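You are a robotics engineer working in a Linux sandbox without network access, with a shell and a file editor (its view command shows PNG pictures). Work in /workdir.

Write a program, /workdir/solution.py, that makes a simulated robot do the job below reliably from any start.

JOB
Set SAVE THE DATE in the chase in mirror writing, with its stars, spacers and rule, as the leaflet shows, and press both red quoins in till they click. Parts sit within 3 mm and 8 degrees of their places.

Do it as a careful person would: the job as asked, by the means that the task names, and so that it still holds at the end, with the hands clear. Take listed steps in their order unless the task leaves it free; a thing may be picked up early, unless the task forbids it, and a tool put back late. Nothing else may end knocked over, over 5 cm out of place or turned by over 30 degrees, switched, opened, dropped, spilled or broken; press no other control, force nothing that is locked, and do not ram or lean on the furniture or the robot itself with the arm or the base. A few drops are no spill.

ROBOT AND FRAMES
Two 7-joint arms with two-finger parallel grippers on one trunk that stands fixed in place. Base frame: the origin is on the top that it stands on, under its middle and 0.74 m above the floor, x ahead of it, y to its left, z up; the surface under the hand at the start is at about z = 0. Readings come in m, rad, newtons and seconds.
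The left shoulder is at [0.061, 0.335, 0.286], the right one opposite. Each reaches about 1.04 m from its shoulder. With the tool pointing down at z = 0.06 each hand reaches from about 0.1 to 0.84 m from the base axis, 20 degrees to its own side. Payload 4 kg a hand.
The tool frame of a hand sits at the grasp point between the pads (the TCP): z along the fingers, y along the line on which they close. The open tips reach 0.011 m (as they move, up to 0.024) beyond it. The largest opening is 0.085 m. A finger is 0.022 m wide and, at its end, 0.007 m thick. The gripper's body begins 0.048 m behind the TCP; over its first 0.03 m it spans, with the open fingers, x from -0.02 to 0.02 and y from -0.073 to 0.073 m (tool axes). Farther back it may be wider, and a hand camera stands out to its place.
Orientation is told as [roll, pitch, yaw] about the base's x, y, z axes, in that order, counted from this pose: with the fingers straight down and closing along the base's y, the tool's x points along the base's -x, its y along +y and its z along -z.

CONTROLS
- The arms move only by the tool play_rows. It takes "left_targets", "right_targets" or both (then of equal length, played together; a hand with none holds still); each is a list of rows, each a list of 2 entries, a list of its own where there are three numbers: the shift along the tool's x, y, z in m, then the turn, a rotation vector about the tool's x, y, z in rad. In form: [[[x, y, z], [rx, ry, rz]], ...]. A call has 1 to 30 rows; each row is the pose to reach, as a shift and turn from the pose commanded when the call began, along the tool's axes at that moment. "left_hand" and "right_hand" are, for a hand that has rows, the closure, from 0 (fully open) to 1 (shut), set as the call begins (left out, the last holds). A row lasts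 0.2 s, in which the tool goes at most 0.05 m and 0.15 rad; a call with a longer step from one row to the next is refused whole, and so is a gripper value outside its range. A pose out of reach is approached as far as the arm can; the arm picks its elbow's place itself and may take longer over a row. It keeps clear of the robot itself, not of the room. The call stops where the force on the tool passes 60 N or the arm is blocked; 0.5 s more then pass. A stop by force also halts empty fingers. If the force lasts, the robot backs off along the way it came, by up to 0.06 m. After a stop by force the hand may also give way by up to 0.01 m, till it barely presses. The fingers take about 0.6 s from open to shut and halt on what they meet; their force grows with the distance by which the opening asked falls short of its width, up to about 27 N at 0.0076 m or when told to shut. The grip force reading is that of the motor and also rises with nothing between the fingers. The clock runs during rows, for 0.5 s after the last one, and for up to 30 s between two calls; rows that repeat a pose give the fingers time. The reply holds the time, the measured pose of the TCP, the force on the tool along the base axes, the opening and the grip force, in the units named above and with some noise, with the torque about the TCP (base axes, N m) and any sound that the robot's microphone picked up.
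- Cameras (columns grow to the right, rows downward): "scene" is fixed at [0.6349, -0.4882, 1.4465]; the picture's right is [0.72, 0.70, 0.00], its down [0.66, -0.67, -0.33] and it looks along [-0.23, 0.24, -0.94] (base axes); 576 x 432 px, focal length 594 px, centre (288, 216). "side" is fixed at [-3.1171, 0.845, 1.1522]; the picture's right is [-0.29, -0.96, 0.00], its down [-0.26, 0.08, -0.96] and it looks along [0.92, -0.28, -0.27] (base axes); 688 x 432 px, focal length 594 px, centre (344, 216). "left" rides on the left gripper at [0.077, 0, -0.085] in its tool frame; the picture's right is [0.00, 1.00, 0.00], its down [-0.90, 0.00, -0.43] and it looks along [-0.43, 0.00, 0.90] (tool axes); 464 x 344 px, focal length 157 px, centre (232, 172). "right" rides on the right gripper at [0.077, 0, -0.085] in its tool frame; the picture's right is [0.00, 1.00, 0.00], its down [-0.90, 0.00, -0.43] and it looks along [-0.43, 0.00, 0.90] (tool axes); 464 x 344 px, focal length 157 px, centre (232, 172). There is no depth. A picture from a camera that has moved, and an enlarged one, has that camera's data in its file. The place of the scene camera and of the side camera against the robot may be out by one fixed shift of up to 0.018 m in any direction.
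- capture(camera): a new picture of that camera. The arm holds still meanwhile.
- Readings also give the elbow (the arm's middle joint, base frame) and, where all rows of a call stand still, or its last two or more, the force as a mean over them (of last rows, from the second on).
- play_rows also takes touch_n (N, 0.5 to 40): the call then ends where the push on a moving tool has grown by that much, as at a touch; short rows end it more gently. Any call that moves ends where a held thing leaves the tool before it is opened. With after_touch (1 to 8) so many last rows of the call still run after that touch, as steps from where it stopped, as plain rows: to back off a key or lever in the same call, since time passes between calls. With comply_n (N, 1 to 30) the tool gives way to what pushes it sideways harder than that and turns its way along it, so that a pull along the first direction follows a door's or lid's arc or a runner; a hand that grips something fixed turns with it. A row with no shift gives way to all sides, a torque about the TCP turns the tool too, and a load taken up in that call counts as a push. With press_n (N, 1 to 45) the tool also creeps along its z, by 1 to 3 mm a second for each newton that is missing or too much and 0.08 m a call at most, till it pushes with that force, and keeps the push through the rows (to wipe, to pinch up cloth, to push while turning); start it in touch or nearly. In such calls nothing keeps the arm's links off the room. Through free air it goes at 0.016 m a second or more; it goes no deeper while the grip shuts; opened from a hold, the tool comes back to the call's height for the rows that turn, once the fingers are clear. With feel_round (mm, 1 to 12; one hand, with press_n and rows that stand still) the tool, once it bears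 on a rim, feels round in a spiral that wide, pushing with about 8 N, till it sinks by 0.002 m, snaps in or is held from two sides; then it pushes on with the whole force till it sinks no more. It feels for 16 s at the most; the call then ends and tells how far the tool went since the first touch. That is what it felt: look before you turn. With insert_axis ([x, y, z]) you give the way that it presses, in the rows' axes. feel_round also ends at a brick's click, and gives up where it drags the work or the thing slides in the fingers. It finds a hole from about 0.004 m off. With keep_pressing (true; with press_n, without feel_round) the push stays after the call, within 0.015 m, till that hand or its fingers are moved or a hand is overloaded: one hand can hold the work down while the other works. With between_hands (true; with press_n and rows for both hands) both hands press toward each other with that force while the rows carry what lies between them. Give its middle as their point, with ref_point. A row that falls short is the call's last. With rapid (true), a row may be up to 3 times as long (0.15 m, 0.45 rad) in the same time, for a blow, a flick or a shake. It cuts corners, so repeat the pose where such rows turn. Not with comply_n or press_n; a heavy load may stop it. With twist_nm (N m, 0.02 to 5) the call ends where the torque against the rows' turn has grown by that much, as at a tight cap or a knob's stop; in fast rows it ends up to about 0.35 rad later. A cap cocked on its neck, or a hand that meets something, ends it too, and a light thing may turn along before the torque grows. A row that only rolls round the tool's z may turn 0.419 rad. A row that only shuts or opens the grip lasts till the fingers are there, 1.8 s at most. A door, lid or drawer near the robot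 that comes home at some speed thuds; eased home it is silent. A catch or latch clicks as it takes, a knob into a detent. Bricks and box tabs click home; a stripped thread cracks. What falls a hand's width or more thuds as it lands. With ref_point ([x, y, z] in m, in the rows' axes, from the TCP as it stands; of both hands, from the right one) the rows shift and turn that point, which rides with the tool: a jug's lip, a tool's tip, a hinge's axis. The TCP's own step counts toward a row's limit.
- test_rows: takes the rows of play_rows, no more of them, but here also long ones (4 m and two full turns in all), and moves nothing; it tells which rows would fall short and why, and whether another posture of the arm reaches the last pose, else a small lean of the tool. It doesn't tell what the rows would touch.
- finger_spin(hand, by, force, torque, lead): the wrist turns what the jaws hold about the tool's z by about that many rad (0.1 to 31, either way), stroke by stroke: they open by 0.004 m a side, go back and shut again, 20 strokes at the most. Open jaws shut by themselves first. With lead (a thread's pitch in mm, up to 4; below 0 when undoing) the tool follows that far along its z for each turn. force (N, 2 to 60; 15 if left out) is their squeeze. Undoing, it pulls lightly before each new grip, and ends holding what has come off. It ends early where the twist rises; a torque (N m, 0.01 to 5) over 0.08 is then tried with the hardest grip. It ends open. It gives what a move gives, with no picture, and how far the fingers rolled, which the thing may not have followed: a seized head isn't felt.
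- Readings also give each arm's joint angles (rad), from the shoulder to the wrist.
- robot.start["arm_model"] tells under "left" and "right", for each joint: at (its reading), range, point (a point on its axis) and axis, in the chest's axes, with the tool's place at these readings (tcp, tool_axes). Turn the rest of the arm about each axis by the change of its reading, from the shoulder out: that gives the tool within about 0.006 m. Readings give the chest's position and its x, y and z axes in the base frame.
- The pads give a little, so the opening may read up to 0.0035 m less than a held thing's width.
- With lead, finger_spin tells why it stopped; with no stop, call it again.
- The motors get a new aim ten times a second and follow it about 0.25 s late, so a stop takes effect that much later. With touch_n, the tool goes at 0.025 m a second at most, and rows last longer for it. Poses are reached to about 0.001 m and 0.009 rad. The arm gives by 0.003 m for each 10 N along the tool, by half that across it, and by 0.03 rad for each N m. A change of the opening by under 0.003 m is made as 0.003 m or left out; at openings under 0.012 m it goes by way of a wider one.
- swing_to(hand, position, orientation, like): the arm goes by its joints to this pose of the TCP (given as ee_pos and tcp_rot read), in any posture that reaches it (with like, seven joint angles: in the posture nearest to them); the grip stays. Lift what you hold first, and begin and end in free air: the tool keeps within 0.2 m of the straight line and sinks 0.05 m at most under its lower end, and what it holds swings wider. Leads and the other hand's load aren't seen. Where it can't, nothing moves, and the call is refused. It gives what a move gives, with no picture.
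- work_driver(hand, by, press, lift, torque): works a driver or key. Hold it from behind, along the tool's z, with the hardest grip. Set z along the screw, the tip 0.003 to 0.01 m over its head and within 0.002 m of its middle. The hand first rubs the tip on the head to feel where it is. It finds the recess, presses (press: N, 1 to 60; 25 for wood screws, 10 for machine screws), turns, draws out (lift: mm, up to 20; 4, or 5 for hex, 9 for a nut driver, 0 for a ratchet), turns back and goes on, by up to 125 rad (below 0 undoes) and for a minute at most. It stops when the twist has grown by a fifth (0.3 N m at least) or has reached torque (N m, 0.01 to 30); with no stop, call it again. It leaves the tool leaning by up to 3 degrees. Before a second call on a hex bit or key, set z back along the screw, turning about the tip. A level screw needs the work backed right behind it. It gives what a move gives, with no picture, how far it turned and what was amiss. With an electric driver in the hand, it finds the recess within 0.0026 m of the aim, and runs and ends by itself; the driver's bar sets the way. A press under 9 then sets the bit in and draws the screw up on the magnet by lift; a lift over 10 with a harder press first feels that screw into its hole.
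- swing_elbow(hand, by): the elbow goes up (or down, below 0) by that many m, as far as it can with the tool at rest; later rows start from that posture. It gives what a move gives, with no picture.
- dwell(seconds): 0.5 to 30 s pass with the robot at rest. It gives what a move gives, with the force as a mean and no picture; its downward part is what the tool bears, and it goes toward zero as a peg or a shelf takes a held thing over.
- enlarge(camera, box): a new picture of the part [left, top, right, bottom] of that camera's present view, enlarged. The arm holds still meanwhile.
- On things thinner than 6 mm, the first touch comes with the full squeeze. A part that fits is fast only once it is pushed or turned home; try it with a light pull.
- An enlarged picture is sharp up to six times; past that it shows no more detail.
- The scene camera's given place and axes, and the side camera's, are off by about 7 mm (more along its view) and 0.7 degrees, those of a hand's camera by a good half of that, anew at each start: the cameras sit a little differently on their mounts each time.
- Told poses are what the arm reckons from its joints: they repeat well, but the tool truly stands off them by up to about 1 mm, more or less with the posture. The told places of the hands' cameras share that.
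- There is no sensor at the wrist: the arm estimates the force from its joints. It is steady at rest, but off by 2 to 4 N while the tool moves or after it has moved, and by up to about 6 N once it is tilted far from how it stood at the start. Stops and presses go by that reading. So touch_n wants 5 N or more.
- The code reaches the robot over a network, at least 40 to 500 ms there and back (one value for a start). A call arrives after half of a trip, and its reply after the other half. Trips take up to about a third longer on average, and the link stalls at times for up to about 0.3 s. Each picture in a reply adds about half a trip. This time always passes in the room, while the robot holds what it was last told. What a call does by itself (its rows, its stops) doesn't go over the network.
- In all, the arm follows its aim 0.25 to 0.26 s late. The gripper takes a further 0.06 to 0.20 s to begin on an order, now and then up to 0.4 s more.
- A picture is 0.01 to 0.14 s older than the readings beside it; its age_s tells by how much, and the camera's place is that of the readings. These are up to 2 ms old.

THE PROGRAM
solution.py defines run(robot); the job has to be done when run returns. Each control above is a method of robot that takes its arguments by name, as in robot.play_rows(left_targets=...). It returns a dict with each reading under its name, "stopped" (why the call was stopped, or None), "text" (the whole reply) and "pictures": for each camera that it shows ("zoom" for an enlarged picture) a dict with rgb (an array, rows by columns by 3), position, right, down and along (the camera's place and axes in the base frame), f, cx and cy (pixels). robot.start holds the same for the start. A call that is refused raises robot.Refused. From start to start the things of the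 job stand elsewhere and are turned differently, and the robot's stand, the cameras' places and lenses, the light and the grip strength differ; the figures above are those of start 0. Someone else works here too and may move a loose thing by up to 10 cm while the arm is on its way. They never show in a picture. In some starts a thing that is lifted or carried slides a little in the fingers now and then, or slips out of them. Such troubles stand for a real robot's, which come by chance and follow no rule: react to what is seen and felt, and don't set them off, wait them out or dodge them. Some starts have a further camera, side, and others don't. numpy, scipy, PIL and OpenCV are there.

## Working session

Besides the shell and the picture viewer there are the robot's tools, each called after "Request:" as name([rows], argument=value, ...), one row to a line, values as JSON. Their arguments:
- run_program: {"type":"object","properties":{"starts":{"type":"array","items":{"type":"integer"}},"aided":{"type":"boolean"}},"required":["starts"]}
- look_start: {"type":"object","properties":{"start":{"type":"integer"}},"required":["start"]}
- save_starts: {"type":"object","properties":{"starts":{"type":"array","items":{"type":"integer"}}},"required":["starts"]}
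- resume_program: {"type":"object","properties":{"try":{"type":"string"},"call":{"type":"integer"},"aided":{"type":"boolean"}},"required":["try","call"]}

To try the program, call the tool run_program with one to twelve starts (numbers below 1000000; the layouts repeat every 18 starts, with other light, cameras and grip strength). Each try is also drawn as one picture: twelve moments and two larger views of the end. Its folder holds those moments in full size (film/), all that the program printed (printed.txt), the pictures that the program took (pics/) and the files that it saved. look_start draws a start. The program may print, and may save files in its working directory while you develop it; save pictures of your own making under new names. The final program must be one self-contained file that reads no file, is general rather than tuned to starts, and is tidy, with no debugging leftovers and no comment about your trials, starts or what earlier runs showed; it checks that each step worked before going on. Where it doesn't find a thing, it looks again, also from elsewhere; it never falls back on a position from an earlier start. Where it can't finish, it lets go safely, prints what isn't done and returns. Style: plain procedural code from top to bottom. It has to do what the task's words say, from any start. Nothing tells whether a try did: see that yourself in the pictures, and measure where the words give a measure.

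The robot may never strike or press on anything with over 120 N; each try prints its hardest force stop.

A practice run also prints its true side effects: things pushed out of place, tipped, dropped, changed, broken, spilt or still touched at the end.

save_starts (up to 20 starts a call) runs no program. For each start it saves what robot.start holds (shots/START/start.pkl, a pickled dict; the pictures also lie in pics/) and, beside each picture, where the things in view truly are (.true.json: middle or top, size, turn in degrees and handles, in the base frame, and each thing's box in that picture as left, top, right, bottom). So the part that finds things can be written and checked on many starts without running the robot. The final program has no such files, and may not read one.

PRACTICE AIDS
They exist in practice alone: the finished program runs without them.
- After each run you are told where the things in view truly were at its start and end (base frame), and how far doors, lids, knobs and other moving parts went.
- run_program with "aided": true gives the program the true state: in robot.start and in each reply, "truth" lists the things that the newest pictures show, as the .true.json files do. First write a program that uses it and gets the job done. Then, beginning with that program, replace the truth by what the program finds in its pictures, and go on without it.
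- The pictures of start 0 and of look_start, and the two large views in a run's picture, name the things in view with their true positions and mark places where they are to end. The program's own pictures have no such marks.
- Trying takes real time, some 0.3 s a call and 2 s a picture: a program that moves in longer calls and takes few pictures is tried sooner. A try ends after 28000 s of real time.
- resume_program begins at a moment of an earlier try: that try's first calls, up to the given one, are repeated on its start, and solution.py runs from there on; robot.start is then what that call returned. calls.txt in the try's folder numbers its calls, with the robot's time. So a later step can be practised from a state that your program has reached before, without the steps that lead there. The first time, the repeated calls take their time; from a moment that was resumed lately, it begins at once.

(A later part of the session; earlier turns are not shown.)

```bash
cd /workdir && cat src/f_job.py; cat dev/log.py dev/x_drop.py dev/build.py dev/ed.py
```

```text
# ---------------------------------------------------------------------------------- handling

def sight(world, kind, expected):
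    """Looks closely for a loose part where it is expected. Gives its pose, or None."""
    if kind == "rule":
        view = look(world, corners(expected, 0.16, 0.06))
        rough = find_rule(view, expected[:2, 3], (0.24, 0.24))
        found, support = (None, 0) if rough is None else fit_rule(view, rough)
        seen = [SimpleNamespace(kind="rule", pose=found)] if support > 0.5 else []
    else:
        seen = find_blocks(look(world, corners(expected, 0.06, 0.06)), expected[:3, 3], 0.04, world.chase)
    stale = [part for part in world.loose if apart(part.pose, expected) < 0.005]
    remember(world, seen)
    world.loose = [part for part in world.loose if all(part is not old for old in stale)]
    for part in seen:
        if part.kind == kind and apart(part.pose, expected) < 0.03:
            reverse = kind in SYMMETRIC and part.pose[:2, 0] @ expected[:2, 0] < 0
            return part.pose @ HALF_TURN if reverse else part.pose
    return None


def close_on(world, grip):
    """Feels the last of the way to a part and shuts the fingers on it."""
    start, goal = tool_of(world), grip.pose @ grip.grasp
    forget(world, grip.pose)
    world.trail = [grip.pose[:3, 3]]
    if feel(world, goal, 9) or row(tool_of(world), goal)[0][2] > 0.003:
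        move(world, start, 0.015)
        raise Mishap(f"the fingers met something above the {grip.kind}")
    width = set_fingers(world, 0)
    print(f"  gripped {width} for {grip.across:.4f} err {np.round(np.array(row(goal, tool_of(world))) * 1000, 1).tolist()}")  #D
    if abs(width + 0.001 - grip.across) > (0.0035 if grip.spot is None else 0.0065):
        set_fingers(world, max(width, grip.across) + 2 * FINGER_SLACK)
        move(world, start, 0.015)
        raise Mishap(f"the fingers did not close on the {grip.kind}")
    world.held = SimpleNamespace(**vars(grip) | {"pose": np.linalg.inv(tool_of(world)) @ grip.pose}, width=width)
    world.held.pose[1, 3] -= apply(world.held.pose, (0, 0, size_of(grip.kind)[2] / 2 - BODY))[1]


def take(world, grip):
    """Picks up an upright part, after a last look at it."""
    travel(world, grip.hand, lifted(grip.pose) @ grip.grasp, opening=grip.across + 2 * FINGER_SLACK)
    found = sight(world, grip.kind, grip.pose)
    if found is None:
        world.mirages.append((grip.kind, grip.pose))
        world.trail = [grip.pose[:3, 3]]
        raise Mishap(f"the {grip.kind} is not where it was")
    print(f"  seen {grip.kind} off {np.round((np.linalg.inv(grip.pose) @ found)[:3, 3] * 1000, 1)} turn {np.degrees(wrap(heading(found) - heading(grip.pose))):.1f}")  #D
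    if apart(found, grip.pose) > 0.015 or abs(wrap(heading(found) - heading(grip.pose))) > 0.15:
        raise Mishap(f"the {grip.kind} has moved")
    if apart(found, grip.pose) > 0.003:
        move(world, lifted(found) @ grip.grasp)
    grip.pose = found
    close_on(world, grip)
    world.held.pose[1, 3] = np.median(world.centres[grip.hand] or 0)
    move(world, lifted(found) @ grip.grasp, 0.015)


def locate_chase(world):
    """Measures where the chase is, from higher up if it is not seen where it was."""
    def fitted(guess):
        view = look(world, corners(guess, *np.add(CHASE_SIZE, 0.02)))
        return view, fit(view, "chase", guess, reaches=(0.008, 0.004, 0.002, 0.001))[0]

    view, found = fitted(world.chase)
    print(f"  chase off {np.round((np.linalg.inv(world.chase) @ found)[:2, 3] * 1000, 2)} turn {np.degrees(wrap(heading(found) - heading(world.chase))):.2f}")  #D
    if not shows_chase(view, found):
        start = tool_of(world)
        move(world, above(world, world.hand, start), 0.03)
        found = find_chase(look(world))
        print(f"! chase doubted {None if found is None else np.round(row(world.chase, found), 4).tolist()}")  #D
        if found is None:
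            raise Mishap("the chase is not to be seen")
        world.chase = found
        move(world, start, 0.03)
        found = fitted(found)[1]
    world.chase = found


def locate_held(world):
    """Measures how the part sits in the fingers, where it may have sunk and tilted."""
    held, centres = world.held, world.centres[world.hand]
    expected = tool_of(world) @ held.pose
    if held.kind == "rule":
        found, support = fit_rule(look(world, corners(expected, 0.15, 0.02)), expected)
    else:
        view = look(world, corners(raised(expected, -0.003), 0.04, 0.04))
        starts = [raised(expected, -sunk) @ pose((0, aside, 0)) for sunk in np.arange(-0.0015, 0.007, 0.0015)
                  for aside in ((0,) if centres else (-0.001, 0, 0.001))]
        found, support = max((fit(view, held.kind, start, (1, 2, 5), (0.001, 0.0007)) for start in starts),
                             key=lambda result: result[1])
        if held.kind not in PLAIN:
            tilted, more = fit(view, held.kind, found, (0, 1, 2, 4, 5))
            print(f"  tilted {np.round(np.array(row(expected, tilted)) * 1000, 1).tolist()} support {more:.2f}")  #D
            if more > support + 0.08 and (support < 0.4 or abs(row(found, tilted)[1][1]) > 0.06):
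                found, support = tilted, more
    print(f"  held {np.round(np.array(row(expected, found)) * 1000, 1).tolist()} support {support:.2f} in tool y {(np.linalg.inv(tool_of(world)) @ found)[1, 3] * 1000:.2f}")  #D
    if support < 0.4 and held.kind not in PLAIN:
        raise Mishap(f"the {held.kind} is not seen in the fingers")
    if support >= 0.4:
        held.pose = np.linalg.inv(tool_of(world)) @ found
        if held.kind not in PLAIN:
            centres.append(held.pose[1, 3])
        held.pose[1, 3] = np.median(centres[-3:] or held.pose[1, 3])


def holding_at(world, place):
    """The tool pose that has the held part at a pose."""
    return place @ np.linalg.inv(world.held.pose)


def held_error(world, place):
    return np.array(row(place, tool_of(world) @ world.held.pose))


def let_go(world, away):
    """Opens the fingers a little and draws them off the part, to a pose."""
    held, world.held = world.held, None
    world.trail = world.trail[:1]
    set_fingers(world, held.width + 0.009)
    move(world, away, 0.02)


def lower(world, entry, seated):
    """Lowers the held part into the chase till it is no higher than seated above its place.
    Where it catches on the rim, it is tried a little to either side."""
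    for aside in (0, 0.001, -0.001, 0.002, -0.002):
        aim = entry @ pose((0, aside, 0))
        mouth = raised(aim, CHASE_TOP - CHANNEL_FLOOR + 0.003)
        if feel(world, holding_at(world, mouth), 9) and held_error(world, mouth)[0, 2] > 0.002:
            raise Mishap(f"something is in the way of the {world.held.kind}")
        print(f"  mouth {np.round(held_error(world, mouth) * 1000, 1).tolist()}")  #D
        touched = feel(world, holding_at(world, raised(aim, -0.005)), 7, 0.002)
        for _ in range(3):
            height = held_error(world, entry)[0, 2]
            print(f"  down {touched} {np.round(held_error(world, entry) * 1000, 1).tolist()} F {reading(world, 'wrist_force')}")  #D
            if height < seated:
                return
            touched = feel(world, raised(tool_of(world), -height - 0.005), 11, 0.002)
            if held_error(world, entry)[0, 2] > max(height - 0.0005, seated):
                print(f"  stays {np.round(held_error(world, entry) * 1000, 1).tolist()}")  #D
                break
        move(world, raised(tool_of(world), CHASE_TOP - CHANNEL_FLOOR + 0.003 - held_error(world, entry)[0, 2]))
    raise Mishap(f"the {world.held.kind} does not go in")


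def put(world, place):
    """Sets the held part into the chase, a little short of its place, and slides it home.
    With each new try it goes in farther back, in case its neighbour has been pushed along."""
    slides = place.kind not in ("rule", "quoin")
    world.entries += 1
    gap = pose((-min(0.004 * world.entries, 0.012) * slides, 0, 0))
    for _ in range(3):
        former = world.chase
        travel(world, world.hand, holding_at(world, lifted(former @ place.pose @ gap)), 0.03)
        locate_chase(world)
        if apart(former @ place.pose, world.chase @ place.pose) < 0.008:
            break
    locate_held(world)
    world.clicked = False
    home = world.chase @ place.pose
    lower(world, home @ gap, 0.0075 if place.kind == "quoin" else 0.004)
    if slides:
        start = raised(tool_of(world), 0.001)
        goal = pose(home[:3, 0] * (0.001 - held_error(world, home)[0, 0])) @ start
        touched = play(world, [start] + glide(world.hand, start, goal, 0.0015), touch_n=9)
        print(f"  slid {touched is not None} {np.round(held_error(world, home) * 1000, 1).tolist()} F {reading(world, 'wrist_force')}")  #D
    let_go(world, raised(tool_of(world), 0.04))


def matches(kind, found, home):
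    """Whether a part at a pose is in its place. A quoin may still stand proud of it."""
    print(f"  check {kind} {np.round(np.array(row(home, found)) * 1000, 1).tolist()}")  #D
    if kind == "quoin":
        found = raised(found, -np.clip(found[2, 3] - home[2, 3], 0, QUOIN_TAPER))
    flips = [np.eye(4)] + [HALF_TURN] * (kind in SYMMETRIC)
    return any(np.all(np.linalg.norm(row(home, found @ flip), axis=1) < [0.0027, 0.11]) for flip in flips)


def stands_at(view, kind, home):
    """Whether the view shows a part in its place."""
    found, support = fit_rule(view, home) if kind == "rule" else fit(view, kind, home)
    print(f"  support {kind} {support:.2f}")  #D
    return support > (0.35 if kind in SYMMETRIC else 0.5) and matches(kind, found, home)


def check(world, place):
    """Looks whether a part stands in its place, a second time from higher up if need be."""
    for rise in (0, 0.04):
        if rise:
            move(world, within_reach(world.hand, raised(tool_of(world), rise), 0.01), opening=0.06)
            locate_chase(world)
        home = world.chase @ place.pose
        if stands_at(look(world, corners(home, WIDTH[place.kind] + 0.035, 0.05)), place.kind, home):
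            return
    raise Mishap(f"the {place.kind} is not seen in its place")


def press(world, place):
    """Presses a quoin in with the shut fingertips, harder each time, till it clicks."""
    hand, goal = pressing_pose(world, world.chase @ place.pose)
    if hand != world.hand:
        travel(world, hand, raised(goal, 0.04), opening=0.04)
        locate_chase(world)
        hand, goal = pressing_pose(world, world.chase @ place.pose)
    travel(world, hand, raised(goal, 0.04), opening=0)
    for force in (22, 30, 38):
        move(world, raised(goal, 0.01))
        heights = [*np.arange(0.008, -0.0005 * force - 0.006, -0.0015), -0.01, 0.01]
        play(world, [raised(goal, height) for height in heights], touch_n=force, after_touch=2)
        print(f"  press {force} z {(tool_of(world)[2, 3] - goal[2, 3]) * 1000:.1f} clicked {world.clicked}")  #D
        if world.clicked:
            break
    move(world, raised(goal, 0.03))
    set_fingers(world, 0.04)
    if not world.clicked:
        raise Mishap("the quoin does not click")


def lead_in(world, hand, poses, opening=None):
    """Brings a hand to the first of some poses, then straight on through the others."""
    travel(world, hand, poses[0], 0.03, opening)
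    for goal in poses[1:]:
        move(world, goal, 0.02)


def set_down(world, spot):
    """Stands the held part on a free spot."""
    kind, tool = world.held.kind, holding_at(world, spot @ world.held.stance)
    world.spots.append(spot)
    lead_in(world, world.hand, stages(kind, raised(tool, 0.015), 0))
    touched = feel(world, raised(tool, -0.004), 7, 0.002)
    print(f"  set down {touched} {np.round(np.array(row(tool, tool_of(world))) * 1000, 1).tolist()} z {(tool_of(world)[2, 3] - tool[2, 3]) * 1000:.1f} q {reading(world, 'joint angles')}")  #D
    _, high, behind = stages(kind, tool_of(world), 0.03)
    let_go(world, behind)
    rise(world, high[2, 3])


def relay(world, grip):
    """Picks up a part, whichever way it lies, and stands it on a free spot."""
    poses = stages(grip.kind, grip.pose @ grip.grasp, 0.03)
    lead_in(world, grip.hand, poses, grip.across + 2 * FINGER_SLACK)
    close_on(world, grip)
    rise(world, poses[0][2, 3])
    set_down(world, grip.spot)


def recover(world):
    """After a mishap: lifts the hand clear and puts down what it still holds."""
    if world.blocked:
        unblock(world)
    if world.held:
        rise(world, 0.085)
        cost, spot = best_spot(world, world.held, tool_of(world))
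        if cost == np.inf:
            raise Stuck(f"there is no room to put the {world.held.kind} down")
        set_down(world, spot)
    elif world.hand:
        rise(world, 0.085)


def advance(world, place):
    """Takes the next step toward filling a place. Tells whether it is filled."""
    kind, home, stray = place.kind, world.chase @ place.pose, None
    if world.trail or all(part.kind != kind for part in world.loose):
        stray = search(world, kind)
        world.trail = [stray.pose[:3, 3]] if stray and not stray.standing else []
        if stray and stray.standing:
            remember(world, [stray])
            stray = None
        elif stray and matches(kind, stray.pose, home):
            if kind == "quoin" and not world.clicked:
                press(world, place)
            return True
    grip = choose_grip(world, place, stray)
    print(("! " if grip.spot is not None else "") + f"{kind}: {grip.hand} cost {grip.cost:.2f} pick {np.round(angles(grip.pose @ grip.grasp)[1:], 2)} twist {twist(grip.hand, grip.pose @ grip.grasp):.1f} clock {world.readings['clock']}" + ("" if grip.spot is None else f" relay steps {grip.steps} to {np.round(grip.spot[:3, 3], 3)} lean {angles(grip.stance @ grip.grasp)[1]:.2f} twist {twist(grip.hand, grip.spot @ grip.stance @ grip.grasp):.1f}"))  #D
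    world.tried.append((grip.hand, grip.pose @ grip.grasp))
    if grip.spot is not None:
        relay(world, grip)
        return False
    take(world, grip)
    world.tried.append((grip.hand, home @ grip.grasp))
    put(world, place)
    if kind == "quoin":
        press(world, place)
    check(world, place)
    return True


def fill(world, place):
    """Brings a part of the right kind to a place, trying afresh after each mishap."""
    mishap, world.clicked, world.entries = None, False, 0
    for _ in range(16):
        try:
            if mishap:
                recover(world)
            mishap = None
            if advance(world, place):
                world.done.append(place)
                world.trail, world.tried, world.mirages, world.spots = [], [], [], []
                return
        except Mishap as reason:
            print(f"! mishap at {world.readings['clock']}: {reason}")  #D
            mishap = reason
    raise Stuck(f"the {place.kind} cannot be set: {mishap}")


def review(world):
    """Looks over the forme from above. Gives the places that are not filled as they should be."""
    doubtful = world.done
    for x in (0.04, -0.04, 0):
        for view in look_down(world, apply(world.chase, (x, 0, 0)), 0.15, 0.21) if doubtful else []:
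            chase = fit(view, "chase", world.chase, reaches=(0.004, 0.002, 0.001))[0]
            doubtful = [place for place in doubtful if not stands_at(view, place.kind, chase @ place.pose)]
    return doubtful


def withdraw(world):
    """Puts down what is still held and takes the hands clear of the work."""
    for _ in range(3):
        with suppress(Mishap, Stuck, world.robot.Refused):
            recover(world)
            park(world)
            return


def new_world(robot):
    world = SimpleNamespace(robot=robot, hand=None, held=None, chase=None, room=None, clicked=False, blocked=False,
                            tools={}, cameras={}, trays=[], loose=[], done=[], trail=[], tried=[], mirages=[],
                            spots=[], random=np.random.default_rng(0),
                            centres={hand: [] for hand in SIDE},
                            parking={hand: (0.35, 0.25 * side, 0.48) for hand, side in SIDE.items()})
    note(world, robot.start)
    for hand in SIDE:
        camera = make_view(robot.start["pictures"][hand], np.eye(4), 1)
        camera.on_tool = np.linalg.inv(world.tools[hand]) @ camera.told
        camera.size = np.array(camera.rgb.shape[1::-1])
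        camera.mount, camera.gains = np.eye(4), 1
        world.cameras[hand] = camera
    return world


def run(robot):
    world = new_world(robot)
    places, amiss = forme(), []
    try:
        raise_hands(world)
        survey(world)
        for place in places:
            fill(world, place)
        amiss = review(world)
    except (Mishap, Stuck, robot.Refused) as reason:
        print(f"Not done, or not checked: {reason}")
    withdraw(world)
    for place in amiss + places[len(world.done):]:
        print(f"Not done: the {place.kind} at {np.round(place.pose[:2, 3], 3)} in the chase")




import pickle, sys, time, traceback, builtins
_LOG, _SHOWN = [], ('!', 'Not done', 'END')
_out = open('log.txt', 'w')
def print(*a):
    builtins.print(*a, file=_out, flush=True)
    if a and str(a[0]).startswith(_SHOWN): builtins.print(*a)
_look, _run = look, run
def look(world, points=None):
    v = _look(world, points)
    c = world.cameras[world.hand]
    _LOG.append(dict(tag=sys._getframe(1).f_code.co_name, h=world.hand, told=v.told, pose=v.pose, f=v.f, centre=v.centre, gains=c.gains,
                     jpg=cv2.imencode('.png', np.round(v.rgb / c.gains).astype(np.uint8))[1], tool=tool_of(world), chase=world.chase,
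                     held=world.held and dict(vars(world.held)), points=points, done=len(world.done)))
    print(f"    [pic {len(_LOG) - 1} {_LOG[-1]['tag']}]")
    return v
def run(robot):
    t = time.time()
    try:
        _run(robot)
    except Exception:
        print('!', traceback.format_exc()[-900:])
    pickle.dump(_LOG, open('log.pkl', 'wb'))
    print('END real', round(time.time() - t), 'pictures', len(_LOG))


_put, _check, _fill, _seen = put, check, fill, {}
_rng = None
def put(world, place):
    global _rng
    _rng = _rng or np.random.default_rng(int(abs(world.chase[0, 3]) * 1e6))
    if id(place) not in _seen:
        _seen[id(place)] = _rng.choice(['drop', 'false', 'none'], p=[0.9, 0.1, 0] if place.kind in ('rule', 'quoin') else [0.45, 0.08, 0.47])
        if _seen[id(place)] == 'drop':
            goal = holding_at(world, lifted(world.chase @ place.pose))
            poses = glide(world.hand, tool_of(world), goal, 0.03)
            k = int(_rng.choice([0, _rng.integers(len(poses)), max(len(poses) - 1 - _rng.integers(4), 0)], p=[0.15, 0.4, 0.45]))
            if k > 0:
                travel(world, world.hand, poses[k - 1], 0.03)
            if _rng.random() < 0.6:
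                t = tool_of(world) @ pose((0, 0, TIP)) @ pose((0, 0, 0), 0, _rng.uniform(-0.3, 0.3), _rng.uniform(-0.3, 0.3) * (place.kind != 'rule')) @ pose((0, 0, -TIP))
                if burden(world, world.hand, t) < 1 and place.kind != 'rule':
                    move(world, t)
            held, world.held = world.held, None
            world.trail = [(tool_of(world) @ held.pose)[:3, 3]] + world.trail[:1]
            play(world, glide(world.hand, tool_of(world), poses[min(k + 1, len(poses) - 1)], 0.03), 0.06)
            raise Mishap(f'DROPPED {place.kind}')
    return _put(world, place)
def check(world, place):
    if _seen.get(id(place)) == 'false':
        _seen[id(place)] = 'none'
        raise Mishap(f'FALSE CHECK {place.kind}')
    return _check(world, place)
def fill(world, place):
    try:
        _fill(world, place)
    except Stuck as reason:
        print('! STUCK', reason)
        with suppress(Mishap, Stuck): recover(world)
        world.trail, world.tried, world.mirages, world.spots = [], [], [], []
    pickle.dump(_LOG, open('log.pkl', 'wb'))
_SHOWN = ('! STUCK', '! Trace', 'Not done', 'END')
import sys,glob,re
s=''.join(open(f).read() for f in sorted(glob.glob('/workdir/src/[a-z]_*.py'))).replace('@@GLYPHS@@',open('/workdir/dev/glyphs.txt').read())
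open('/workdir/dev/sol.py','w').write(s.rstrip()+'\n')
if len(sys.argv)>1:
    if 'clean' in sys.argv: s=''.join(l for l in s.splitlines(True) if not l.rstrip().endswith('#D'))
    extra=''.join(open(f).read() for f in sys.argv[1:] if f!='clean')
    open('/workdir/solution.py','w').write(s.rstrip()+'\n'+extra)
import re
def sub(path, old, new, count=1):
    path='/workdir/src/'+path
    s=open(path).read()
    assert old in s, (path, old)
    open(path,'w').write(s.replace(old,new,count))
def cut(path,name,new):
    path='/workdir/src/'+path
    s=open(path).read()
    m=re.search(r'^def '+name+r'\(.*?(?=^def |^@|^# ---|^[A-Z_]+ = |\Z)',s,re.S|re.M); assert m,name
    open(path,'w').write(s[:m.start()]+(new.lstrip('\n')+'\n\n' if new.strip() else '')+s[m.end():])
```

```bash
cd /workdir && cat src/b_see.py src/b_tell.py
```

```text
# ---------------------------------------------------------------------------------- pictures

def make_view(picture, mount, gains):
    """A picture with the pose of its camera, corrected by mount, and its colours balanced."""
    u, _, v = np.linalg.svd(np.stack([picture[k] for k in ("right", "down", "along")], axis=1))
    told = joined(u @ v, picture["position"])
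    return SimpleNamespace(told=told, pose=told @ mount, f=picture["f"], shades={},
                           centre=np.array([picture["cx"], picture["cy"]]) - 0.5,
                           rgb=(picture["rgb"] * gains).astype(np.float32))


def project(view, points):
    local = (np.asarray(points) - view.pose[:3, 3]) @ view.pose[:3, :3]
    return view.centre + view.f * local[..., :2] / np.maximum(local[..., 2:], 1e-3)


def sample(image, pixels, outside=np.nan):
    pixels = np.clip(pixels, -10, 5000).astype(np.float32)
    return cv2.remap(image, pixels[..., 0], pixels[..., 1], cv2.INTER_LINEAR,
                     borderMode=cv2.BORDER_CONSTANT, borderValue=(outside,) * 3)


def grid(frame, columns, rows, pitch):
    """The points of a plan about a frame: columns go along its x, rows against its y."""
    j, i = np.meshgrid(np.arange(columns) - (columns - 1) / 2, np.arange(rows) - (rows - 1) / 2)
    return apply(frame, np.stack([j, -i, 0 * j], axis=-1) * pitch)


def shade_of(rgb, name):
    """A grey picture in which the named surface is brighter than what surrounds it."""
    r, g, b = np.moveaxis(rgb, -1, 0)
    if name == "gold":
        return g * g / 255
    if name == "face":
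        return -16 * np.sqrt(r)
    if name == "spacer":
        return np.minimum(r, b) - 0.5 * np.abs(r - b)
    if name == "quoin":
        return np.maximum(r - 1.5 * g, 0)
    if name == "mark":
        return r - g
    return -2 * np.abs(b - r)


def shade(view, name):
    if name not in view.shades:
        view.shades[name] = cv2.GaussianBlur(shade_of(view.rgb, name), (0, 0), 0.7)
    return view.shades[name]


def surfaces(rgb):
    """Masks of what has the colour of the table, of wood and of bare metal."""
    r, g, b = np.moveaxis(rgb, -1, 0)
    blue = (b - r) / (b + r + 1)
    wood = (blue < -0.18) & (g > 0.55 * r) & (g < 0.87 * r)
    return (blue > 0.1) & (b > 30), wood, np.abs(blue) < 0.08


def colour_gains(view):
    """The gains that give the table its true colour."""
    points = grid(pose((0.3, 0, 0)), 50, 100, 0.008)
    colours = sample(view.rgb, project(view, points)).reshape(-1, 3)
    colours = colours[colours.min(axis=1) > 40]
    blue = colours[:, 2] / colours[:, 0]
    gains = TABLE_COLOUR / np.median(colours[blue > np.percentile(blue, 70)], axis=0)
    return gains / gains.mean()


# ------------------------------------------------------------------------------ edge fitting

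def glyph(kind):
    return [np.array([corner.split(",") for corner in loop.split()], float) / 1e4
            for loop in GLYPHS[kind].split("/")]


def edges(name, loops, z, spacing):
    """Points with their tangents along outlines that have the named surface on their left."""
    points, tangents = [], []
    for loop in loops:
        for a, b in zip(loop, np.roll(loop, -1, axis=0)):
            length = np.linalg.norm(b - a)
            count = max(int(length / spacing), int(length > 0.0012))
            for share in (np.arange(count) + 1) / (count + 1):
                points.append([*(a + share * (b - a)), z])
                tangents.append([*((b - a) / length), 0])
    return name, np.array(points), np.array(tangents)


@lru_cache(None)
def outline(kind):
    if kind == "chase":
        marks = [rectangle(*RED_MARK[1:], RED_MARK[0], y) for y, _ in ROWS]
        return [edges("metal", [rectangle(*CHASE_SIZE)], -CHASE_BEVEL, 0.002),
                edges("mark", marks, 0, 0.002)]
    if kind == "rule":
        ends = [np.array([loop[k], loop[k + 1]]) for loop in glyph(kind) for k in (1, -1)]
        name, points, tangents = edges("gold", ends, RELIEF, 0.0003)
        outward = points[:, 0] * tangents[:, 1] > 0
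        return [edges("gold", glyph(kind), RELIEF, 0.003), (name, points[outward], tangents[outward])]
    if kind in GLYPHS:
        face = rectangle(WIDTH[kind], DEPTH[kind])
        return [edges("gold", glyph(kind), RELIEF, 0.0008), edges("face", [face], 0, 0.002)]
    bevels = 0.0008 if kind == "spacer" else 0.0003
    return [edges(kind, [rectangle(WIDTH[kind] - bevels, DEPTH[kind] - bevels)], 0, 0.0008)]


def match_edges(view, kind, place, reach):
    """For each point of the outline in view, the best edge within reach of it in the picture."""
    found = []
    steps = np.linspace(-1, 1, 41)
    for name, points, tangents in outline(kind):
        world = apply(place, points)
        pixels = project(view, world)
        along = project(view, apply(place, points + 1e-4 * tangents)) - pixels
        normals = np.stack([-along[:, 1], along[:, 0]], axis=1)
        normals /= np.linalg.norm(normals, axis=1, keepdims=True) + 1e-12
        scale = np.linalg.norm(world - view.pose[:3, 3], axis=1) / view.f
        span = np.maximum(reach / scale, 1.5)
        line = pixels[:, None] + (span[:, None] * steps)[..., None] * normals[:, None]
        fall = (sample(shade(view, name), line - 0.6 * normals[:, None])
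                - sample(shade(view, name), line + 0.6 * normals[:, None]))
        seen = np.isfinite(fall).all(axis=1)
        fall = np.nan_to_num(fall)
        best = np.argmax(fall * (1 - 0.4 * steps ** 2), axis=1)
        rows = np.arange(len(best))
        strength = fall[rows, best]
        near = np.abs(steps - steps[best, None]) * span[:, None] < 1.0
        weight = np.maximum(fall - 0.6 * strength[:, None], 0) * near + 1e-9
        offset = span * (weight @ steps) / weight.sum(axis=1)
        typical = np.percentile(strength[seen], 75) if seen.any() else 0
        good = (strength > max(5, 0.2 * typical)) & (best > 0) & (best < len(steps) - 1)
        found.append([x[seen] for x in (points, pixels + offset[:, None] * normals, normals, scale, good)])
    return [np.concatenate(column) for column in zip(*found)]


def fit(view, kind, place, free=(0, 1, 5), reaches=(0.002, 0.001, 0.0007)):
    """Moves a pose along the free ones of its six axes till its outline lies on the picture's
    edges. Gives the pose and the share of the whole outline that was found there."""
    total = sum(len(points) for _, points, _ in outline(kind))
    axes = np.eye(6)[list(free)]
    for reach in reaches:
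        points, targets, normals, scale, good = match_edges(view, kind, place, reach)
        if good.sum() < 12:
            return place, 0.0

        def misses(trial):
            return ((project(view, apply(trial, points)) - targets) * normals).sum(axis=1) * scale

        for _ in range(4):
            miss = misses(place)
            slopes = np.stack([(misses(twisted(place, 1e-5 * a)) - miss) / 1e-5 for a in axes], axis=1)
            weighted = slopes.T * good / (1 + (miss / (0.25 * reach)) ** 2)
            damping = np.diag(np.where(np.array(free) < 3, 1e-2, 1e-6))
            place = twisted(place, -np.linalg.solve(weighted @ slopes + damping, weighted @ miss) @ axes)
    close = np.abs(misses(place)) < np.maximum(0.0003, 0.5 * scale)
    return place, (good & close).sum() / total


# ---------------------------------------------------------------------------- finding things

PLAN_PITCH = 0.0008
PATCH = 43


@lru_cache(None)
def templates(name):
    """Plan views of the tops of the parts with the named surface, in steps of five degrees."""
    kinds = [k for k in GLYPHS if k != "rule"] if name == "gold" else [name]
    labels, values, masks = [], [], []

    def drawn(loops, yaw):
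        canvas = np.zeros((4 * PATCH, 4 * PATCH), np.float32)
        turned = [loop @ pose(yaw=yaw)[:2, :2].T * [1, -1] for loop in loops]
        corners = [np.round(16 * (4 * loop / PLAN_PITCH + 2 * PATCH - 0.5)) for loop in turned]
        cv2.fillPoly(canvas, [loop.astype(np.int32) for loop in corners], 1.0, shift=4)
        return cv2.resize(canvas, (PATCH, PATCH), interpolation=cv2.INTER_AREA)

    for kind in kinds:
        rim = 0.0 if kind in GLYPHS else 0.006
        loops = glyph(kind) if kind in GLYPHS else [rectangle(WIDTH[kind], DEPTH[kind])]
        for yaw in np.radians(np.arange(0, 180 if kind in SYMMETRIC else 360, 5)):
            mask = drawn([rectangle(WIDTH[kind] + rim, DEPTH[kind] + rim)], yaw).ravel() > 0.9
            value = cv2.GaussianBlur(drawn(loops, yaw), (0, 0), 0.7).ravel()
            value = (value - value[mask].mean()) * mask
            labels.append((kind, yaw))
            values.append(value / np.linalg.norm(value))
            masks.append(mask)
    return labels, np.array(values, np.float32), np.array(masks, np.float32)


def recognise(view, name, point):
    """The part with the named surface whose top best matches the picture near a point."""
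    labels, values, masks = templates(name)
    slack = 7
    points = grid(pose(point), PATCH + 2 * slack, PATCH + 2 * slack, PLAN_PITCH)
    plan = sample(shade(view, name), project(view, points), 0)
    windows = np.lib.stride_tricks.sliding_window_view(plan - plan.mean(), (PATCH, PATCH))
    windows = windows.reshape(-1, PATCH * PATCH)
    spread = (windows ** 2) @ masks.T - (windows @ masks.T) ** 2 / masks.sum(axis=1)
    scores = windows @ values.T / np.sqrt(np.maximum(spread, 0) + 9 * masks.sum(axis=1))
    window, best = np.unravel_index(np.argmax(scores), scores.shape)
    i, j = divmod(window, 2 * slack + 1)
    kind, yaw = labels[best]
    middle = points[i + PATCH // 2, j + PATCH // 2] - [0, 0, RELIEF * (kind in GLYPHS)]
    return kind, pose(middle, yaw), scores.max()


def on_chase(chase, point, margin=0.0):
    local = apply(np.linalg.inv(chase), point)[..., :2]
    return np.all(np.abs(local) < np.array(CHASE_SIZE) / 2 + margin, axis=-1)


def ground_under(view, point):
    """The height of the tray or table that a part seen at this point stands on, or None."""
    turns = np.linspace(0, 2 * np.pi, 48, endpoint=False)
    ring = np.stack([np.cos(turns), np.sin(turns), 0 * turns], axis=1)
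    around = np.array([[point[0], point[1], 0.012] + radius * ring for radius in (0.024, 0.030)])
    table, wood, _ = surfaces(sample(view.rgb, project(view, around)))
    if (table | wood).mean() < 0.25:
        return None
    return TRAY_FLOOR if wood.sum() > 1.3 * table.sum() else 0.0


def at_height(view, point, z):
    """The point at height z on the same line of sight."""
    eye = view.pose[:3, 3]
    return eye + (point - eye) * (z - eye[2]) / (point[2] - eye[2])


def find_blocks(view, middle, radius, chase, free=(0, 1, 5)):
    """The letters, stars, spacers and quoins that stand off the chase in a square about the middle."""
    size = 2 * int(radius / PLAN_PITCH) + PATCH
    points = grid(pose((middle[0], middle[1], TRAY_FLOOR + BODY)), size, size, PLAN_PITCH)
    plan = sample(cv2.GaussianBlur(view.rgb, (0, 0), 0.7), project(view, points))
    if np.isnan(plan).all():
        return []
    r, g, b = np.moveaxis(plan, -1, 0)
    level = np.nanmedian(np.maximum(r, b))
    strokes = cv2.morphologyEx(np.log(np.nan_to_num(g, nan=level) + 10), cv2.MORPH_TOPHAT, disc(6))
    pale = (np.abs(b - r) < 0.09 * (b + r)) & (b > 0.5 * level)
    red = (r > 2 * g) & (r > 2 * b) & (r > 0.3 * level)
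    evidence = {"gold": 12 * np.maximum(strokes - 0.3, 0) * (g > b), "spacer": pale,
                "quoin": red * np.nan_to_num(r) / np.percentile(r[red], 90) if red.any() else red}
    blocks = []
    for name, weight in evidence.items():
        smooth = cv2.GaussianBlur(weight.astype(np.float32), (0, 0), 8)
        wide = cv2.GaussianBlur(weight.astype(np.float32), (0, 0), 20)
        peaks = (smooth == ndimage.maximum_filter(smooth, 17)) & (smooth - wide > 0.12)
        for point in points[peaks]:
            ground = ground_under(view, point)
            if ground is None or on_chase(chase, point, 0.02 if name == "spacer" else 0.005):
                continue
            seen = at_height(view, point, ground + BODY + RELIEF * (name == "gold"))
            kind, place, likeness = recognise(view, name, seen)
            if likeness < 0.6:
                continue
            turns = (0, np.pi / 2) if kind == "star" else (0, np.pi) if kind == "S" else (0,)
            found, support = max((fit(view, kind, place @ pose(yaw=turn), free) for turn in turns),
                                 key=lambda result: result[1])
            if support > (0.35 if likeness > 0.86 else 0.55):
                place = pose(at_height(view, found[:3, 3], ground + BODY), heading(found))
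                blocks.append(SimpleNamespace(kind=kind, pose=place, score=likeness + support))
    blocks.sort(key=lambda block: -block.score)
    return [a for k, a in enumerate(blocks) if all(apart(a.pose, b.pose) > 0.013 for b in blocks[:k])]


MAP_PITCH = 0.004
MAP_FRAME = pose((0.34, 0, 0))
MAP_POINTS = grid(MAP_FRAME, 221, 381, MAP_PITCH)


def cells(plan, points):
    """The columns and rows of points in a map of the table, of any fineness."""
    size = np.array(plan.shape[::-1])
    pitch = MAP_PITCH * len(MAP_POINTS) / len(plan)
    local = (np.asarray(points)[..., :2] - MAP_FRAME[:2, 3]) * [1, -1] / pitch + (size - 1) / 2
    return np.clip(np.rint(local).astype(np.int32), 0, size - 1)


def look_up(plan, points):
    spots = cells(plan, points)
    return plan[spots[..., 1], spots[..., 0]]


def map_view(view, z):
    return sample(view.rgb, project(view, MAP_POINTS + [0, 0, z]))


def find_trays(view):
    table, wood, _ = surfaces(map_view(view, TRAY_FLOOR))
    wood = cv2.morphologyEx(wood.astype(np.uint8), cv2.MORPH_OPEN, disc(1))
    labels, count = ndimage.label(ndimage.binary_fill_holes(cv2.morphologyEx(wood, cv2.MORPH_CLOSE, disc(3))))
    trays = []
    for patch in (labels == k + 1 for k in range(count)):
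        border = cv2.dilate(patch.astype(np.uint8), disc(5)).astype(bool) & ~patch
        if patch.sum() * MAP_PITCH ** 2 > 0.015 and table[border].mean() > 0.3:
            trays.append(SimpleNamespace(middle=MAP_POINTS[patch].mean(axis=0), area=patch))
    return trays


def find_chase(view):
    """The pose of the chase from a view of most of it, or None."""
    plan = map_view(view, CHASE_TOP)
    table, wood, metal = surfaces(plan)
    evidence = metal.astype(np.float32) - (table | wood)
    redness = np.nan_to_num(np.clip((plan[..., 0] - plan[..., 1]) / (plan[..., 0] + 1) - 0.3, 0, 0.2)) * 5
    local = grid(np.eye(4), 81, 81, MAP_PITCH)
    guesses = []
    for yaw in np.radians(np.arange(0, 360, 4)):
        x, y, _ = np.moveaxis(apply(pose(yaw=-yaw), local), -1, 0)
        beyond = np.maximum(np.abs(x) - CHASE_SIZE[0] / 2, np.abs(y) - CHASE_SIZE[1] / 2)
        body, border = (beyond < 0) & (beyond > -0.016), (beyond > 0) & (beyond < 0.016)
        marks = (np.abs(x - RED_MARK[0]) < 0.006) & (np.abs(np.abs(y) - ROWS[0][0]) < 0.012)
        score = (cv2.filter2D(evidence, -1, body / body.sum() - border / border.sum())
                 + cv2.filter2D(redness.astype(np.float32), -1, 0.6 * marks / marks.sum()))
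        guesses.append((score.max(), yaw, MAP_POINTS.reshape(-1, 3)[np.argmax(score)]))
    score, yaw, middle = max(guesses, key=lambda guess: guess[0])
    if score < 1.0:
        return None
    place, _ = fit(view, "chase", pose(middle + [0, 0, CHASE_TOP], yaw), reaches=(0.008, 0.004, 0.002))
    turned = place @ pose(yaw=np.pi)
    marks = np.array([[[RED_MARK[0], y + side, 0] for y, _ in ROWS] for side in (-0.006, 0, 0.006)])
    red = [np.mean(sample(shade(view, "mark"), project(view, apply(p, marks)), 0)) for p in (place, turned)]
    if abs(red[0] - red[1]) < 15:
        return None
    return place if red[0] > red[1] else turned


def shows_chase(view, place):
    """Whether the view has metal just inside this outline of the chase and table just outside."""
    _, points, tangents = outline("chase")[0]
    inward = 0.003 * np.cross([0, 0, 1], tangents)
    pixels = project(view, apply(place, [points + inward, points - inward]))
    r, _, b = np.moveaxis(sample(cv2.GaussianBlur(view.rgb, (0, 0), 0.7), pixels), -1, 0)
    inside, outside = (b - r) / (b + r + 1)
    edge = (outside - inside > 0.06) & (np.abs(inside) < 0.1)
    ends = np.abs(tangents[:, 1]) > 0.5
    return edge[ends].sum() >= 16 and edge[~ends].sum() >= 80 and (inside > 0.1).sum() < 8


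def find_rule(view, middle=(0.32, 0.0), size=(0.6, 1.3)):
    """The rough pose of the rule: the brass bar that has the blue table on both sides."""
    pitch = 0.002
    points = grid(pose((*middle, BODY + RELIEF)), int(size[0] / pitch), int(size[1] / pitch), pitch)
    plan = sample(view.rgb, project(view, points))
    r, g, b = np.moveaxis(plan, -1, 0)
    table, wood, _ = surfaces(plan)
    trays = cv2.morphologyEx(wood.astype(np.uint8), cv2.MORPH_CLOSE, disc(9))
    trays = cv2.dilate(cv2.morphologyEx(trays, cv2.MORPH_OPEN, disc(14)), disc(6)) > 0
    brass = (g - b > 0.08 * (g + b)) & (g > 0.7 * r) & ~trays
    labels, count = ndimage.label(cv2.dilate(brass.astype(np.uint8), disc(1)))
    bars = []
    for k in np.flatnonzero(np.bincount(labels[brass], minlength=count + 1) > 60):
        patch = (labels == k) & brass
        spots = points[patch][:, :2]
        centre = np.average(spots, axis=0, weights=g[patch] ** 4)
        axes = np.linalg.svd(spots - spots.mean(axis=0), full_matrices=False)[2]
        length, width = np.ptp(spots @ axes.T, axis=0)
        border = (cv2.dilate(patch.astype(np.uint8), disc(7)) > cv2.dilate(patch.astype(np.uint8), disc(3)))
        if 0.09 < length < 0.15 and width < 0.04 and table[border].mean() > 0.4:
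            bars.append((table[border].mean(), pose((*centre, BODY), np.arctan2(axes[0, 1], axes[0, 0]))))
    return max(bars, key=lambda bar: bar[0])[1] if bars else None


def fit_rule(view, place, free=(0, 1, 5)):
    """Fits the rule from a rough pose: first across it, then by the end that is nearer the camera."""
    place, _ = fit(view, "rule", place, (1, 5), (0.0015, 0.001))
    near = np.sign(apply(np.linalg.inv(place), view.pose[:3, 3])[0])
    shifts = np.arange(-0.03, 0.03, 0.0002)
    stripes = [[(near * (RULE_STRIPES / 2 + shift), y, RELIEF) for shift in shifts] for y in (-0.0018, 0.0018)]
    profile = sample(shade(view, "gold"), project(view, apply(place, stripes))).mean(axis=0)
    fall = np.nan_to_num(-ndimage.gaussian_filter1d(profile, 3, order=1))
    return fit(view, "rule", place @ pose((near * shifts[np.argmax(fall)], 0, 0)), free, (0.001, 0.0007))


# ------------------------------------------------------------------- parts that lie any way up

EDGE_BINS = 12
CUBE_TURNS = Rotation.create_group("O").as_matrix()


@lru_cache(None)
def solid(kind):
    """The body of a part as a prism: its corners about its centre, its edges as pairs of corners,
    and its faces, the top first, as normals and as lists of corners."""
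    x, y, z = WIDTH[kind] / 2, DEPTH[kind] / 2, BODY / 2
    half = [(x, z), (x, QUOIN_TAPER - z), (QUOIN_SOLE / 2, -z)] if kind == "quoin" else [(x, z), (x, -z)]
    profile = [(-x, z)] + half + [(-a, b) for a, b in half[:0:-1]]
    n = len(profile)
    corners = np.array([(a, side, b) for side in (-y, y) for a, b in profile])
    faces = [[k, (k + 1) % n, (k + 1) % n + n, k + n] for k in range(n)] + [[*range(n)][::-1], [*range(n, 2 * n)]]
    normals = np.array([np.cross(*np.diff(corners[face[:3]], axis=0)) for face in faces])
    normals /= np.linalg.norm(normals, axis=1, keepdims=True)
    pairs = np.array(sorted({(min(pair), max(pair)) for face in faces for pair in zip(face, np.roll(face, 1))}))
    borders = np.array([[a in face and b in face for a, b in pairs] for face in faces], np.float32)
    for edge in np.flatnonzero(np.linalg.norm(borders.T @ normals, axis=1) > 1.9):
        # A blunt edge shows only in outline, when just one of its faces is in view.
        borders[borders[:, edge].argmax(), edge] = -1
    unit = np.eye(2 * n)
    shares = np.linspace(0.12, 0.88, 4)[:, None]
    return SimpleNamespace(
        corners=corners, normals=normals, pairs=pairs,
        offsets=np.array([normal @ corners[face[0]] for normal, face in zip(normals, faces)]),
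        borders=borders,
        on_edges=np.array([shares * unit[a] + (1 - shares) * unit[b] for a, b in pairs], np.float32),
        on_faces=np.array([0.45 * unit[face].mean(axis=0) + 0.55 * unit[face[:2] + face[-2:]] for face in faces], np.float32))


def clues(view, kind, slack):
    """Maps of a view, blurred by some slack: its edges in each direction, then how well each
    point would pass for the top of a part of the kind, and for any other face of it."""
    scale = view.f / (1.2 * view.pose[2, 3])
    rgb = cv2.GaussianBlur(view.rgb, (0, 0), 0.8)
    across, down = (cv2.Sobel(np.log(rgb + 20), -1, *order, scale=1 / 8) for order in ((1, 0), (0, 1)))
    slopes = np.array([np.abs(math.cos(turn) * down - math.sin(turn) * across).max(axis=2)
                       for turn in np.arange(EDGE_BINS) * np.pi / EDGE_BINS])
    steepest = slopes.max(axis=0)
    ridge = np.maximum(steepest - 0.85 * cv2.GaussianBlur(steepest, (0, 0), 2.5) - 0.5 * np.median(steepest), 0)
    strength = ridge / np.hypot(cv2.dilate(ridge, disc(2)), 0.012)
    r, g, b = np.moveaxis(rgb, -1, 0)
    yellow = (g - b) / (g + b + 1)
    if kind == "quoin":
        colour = (r > 1.7 * g) & (g < 1.5 * b + 8)
    elif kind == "spacer":
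        colour = (np.abs(yellow) < 0.06) + 0.5 * ((yellow >= 0.06) & (yellow < 0.18))
    else:
        colour = np.clip((yellow - 0.08) / 0.12, 0, 1) * (g > 0.45 * r)
    top = side = colour - cv2.dilate(strength, disc(1))
    if kind in GLYPHS:
        top = cv2.dilate(np.clip(steepest / 0.15, 0, 1) * (yellow > 0.05), disc(round(0.003 * scale)))
    maps = [cv2.dilate(strength * (slope / (steepest + 1e-6)) ** 6, disc(int(slack * scale))) for slope in slopes]
    return np.array([cv2.GaussianBlur(each.astype(np.float32), (0, 0), max(slack * scale, 0.7))
                     for each in maps + [top, side]])


def agreement(views, maps, kind, turns, centres):
    """How well bodies at many poses agree with the views."""
    body = solid(kind)
    total = 0
    for view, layers in zip(views, maps):
        size = np.array(layers.shape[:0:-1])
        pixels = project(view, body.corners @ turns.transpose(0, 2, 1) + centres[:, None]).astype(np.float32)
        eyes = np.einsum("nij,ni->nj", turns, view.pose[:3, 3] - centres)
        facing = np.maximum(eyes @ body.normals.T - body.offsets, 0) / np.linalg.norm(eyes, axis=1, keepdims=True)

        def mean(weights, mixes, layer):
            u, v = (np.rint(pixels[..., k] @ mixes.reshape(-1, mixes.shape[2]).T).astype(int) for k in (0, 1))
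            values = layers[np.repeat(layer, 4, axis=-1), np.clip(v, 0, size[1] - 1), np.clip(u, 0, size[0] - 1)]
            values *= (u >= 0) & (v >= 0) & (u < size[0]) & (v < size[1])
            return (values * np.repeat(weights, 4, axis=1)).sum(axis=1) / (4 * weights.sum(axis=1))

        spans = pixels[:, body.pairs[:, 1]] - pixels[:, body.pairs[:, 0]]
        bins = np.rint(np.arctan2(spans[..., 1], spans[..., 0]) * EDGE_BINS / np.pi).astype(int) % EDGE_BINS
        lengths = np.linalg.norm(spans, axis=2) ** 0.5 * np.abs((facing > 0) @ body.borders).clip(0, 1)
        total += (mean(lengths, body.on_edges, bins)
                  + 0.5 * mean(facing, body.on_faces, EDGE_BINS + (np.arange(len(body.normals)) > 0)))
    return total / len(views)


@lru_cache(None)
def ink(kind):
    """Points on the raised face of a part, about its centre, and how far each is inked above the mean."""
    spots = np.array(list(product(np.linspace(-0.46, 0.46, 12), repeat=2))) * size_of(kind)[:2]
    inked = sum(np.array([cv2.pointPolygonTest(loop.astype(np.float32), spot, False) > 0 for spot in spots])
                for loop in glyph(kind)) % 2
    return np.c_[spots, np.full(len(spots), BODY / 2 + RELIEF)], (inked - inked.mean()) / inked.std()


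def legibility(views, kind, turns, centres):
    """For many poses: above zero if the views that face the top show the letter there, below if not."""
    points, inked = ink(kind)
    points = points @ turns.transpose(0, 2, 1) + centres[:, None]
    total = 0
    for view in views:
        eyes = view.pose[:3, 3] - centres
        facing = (turns[:, :, 2] * eyes).sum(axis=1) / np.linalg.norm(eyes, axis=1)
        shades = np.log(sample(view.rgb[..., 1], project(view, points)) + 10)
        match = shades @ inked / len(inked) / np.hypot(shades.std(axis=1), 0.1)
        total += np.nan_to_num(match - 0.25) * facing.clip(0)
    return total / len(views)


def find_body(views, kind, middle, radius, heights, hunches):
    """The pose of a part near a point, whichever way it lies, and how well it fits the views.
    Some hunches and many random poses are tried, and the best of them are bettered in ever smaller steps."""
    body, random = solid(kind), np.random.default_rng(0)
    probes = np.r_[body.corners, body.corners[body.pairs].mean(axis=1), body.normals * 0.003]
    reach = np.linalg.norm(np.cross(np.eye(3), body.corners[0]), axis=1)

    def scores(turns, centres):
        points = probes @ turns.transpose(0, 2, 1) + centres[:, None]
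        sunk = (look_up(heights, points) - points[..., 2]).max(axis=1)
        read = legibility(views, kind, turns, centres) if kind in GLYPHS and slack < 0.002 else 0
        tilt = np.arccos(np.abs(turns[:, 2]).max(axis=1).clip(0.98, 1))
        return agreement(views, maps, kind, turns, centres) + 0.7 * read - 0.15 * tilt - 80 * (sunk - 0.002).clip(0)

    def best(turns, centres, count):
        values = np.concatenate([scores(turns[k:k + 5000], centres[k:k + 5000]) for k in range(0, len(turns), 5000)])
        chosen = np.argsort(-values)[:count]
        return turns[chosen], centres[chosen], values[chosen]

    def spun(count, spread):
        return Rotation.from_rotvec(random.normal(size=(count, 3)) * spread).as_matrix()

    maps = [clues(view, kind, 0.002) for view in views]
    points = random.uniform([-radius, -radius, 0.003], [radius, radius, 0.065], (32000, 1, 3)) + [*middle[:2], 0]
    odds = (points[:, 0, 2] > look_up(heights, points[:, 0])).astype(float)
    for view, layers in zip(views, maps):
        edginess, likeness = (cv2.GaussianBlur(part.max(axis=0), (0, 0), 5).clip(0, 1) + 0.1
                              for part in np.split(layers, [EDGE_BINS]))
        odds *= sample(edginess * likeness, project(view, points), 0.2)[:, 0] ** 0.7
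    count = 100000
    centres = random.choice(points[:, 0], count, p=odds / odds.sum()) + random.normal(0, 0.002, (count, 3))
    tilts = random.choice([0.03, 0.4], (count, 1))
    turns = spun(count, [0, 0, 9]) @ spun(count, tilts) @ random.choice(CUBE_TURNS, count)
    for slack, relabel, keep, rounds in ((0.002, 0, 1200, 6), (0.002, 0, 200, 8), (0.001, 20, 60, 8), (0.0004, 3, 24, 12)):
        if relabel:
            turns = np.array([*(turns[:relabel, None] @ CUBE_TURNS).reshape(-1, 3, 3), *(each[:3, :3] for each in hunches)])
            centres = np.array([*np.repeat(centres[:relabel], len(CUBE_TURNS), axis=0),
                                *(apply(each, (0, 0, -BODY / 2)) for each in hunches)])
            maps = [clues(view, kind, slack) for view in views]
        turns, centres, values = best(turns, centres, keep)
        brood = max(8, 3000 // keep)
        for _ in range(rounds):
            steps = random.choice([0.4 * slack, slack, 0.003], (keep * brood, 1))
            tried = (np.repeat(turns, brood, axis=0) @ spun(keep * brood, steps / reach),
                     np.repeat(centres, brood, axis=0) + random.normal(size=(keep * brood, 3)) * steps * 0.7)
            results = scores(*tried)
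            winners = results.reshape(keep, brood).argmax(axis=1) + brood * np.arange(keep)
            gain = results[winners] > values
            turns[gain], centres[gain], values[gain] = (each[winners[gain]] for each in (*tried, results))
        turns, centres, values = best(turns, centres, keep)
    turn = turns[0] * [1, -1, -1] if kind == "spacer" and turns[0, 2, 2] < 0 else turns[0]
    return joined(turn, centres[0]) @ pose((0, 0, BODY / 2)), values[0]
```

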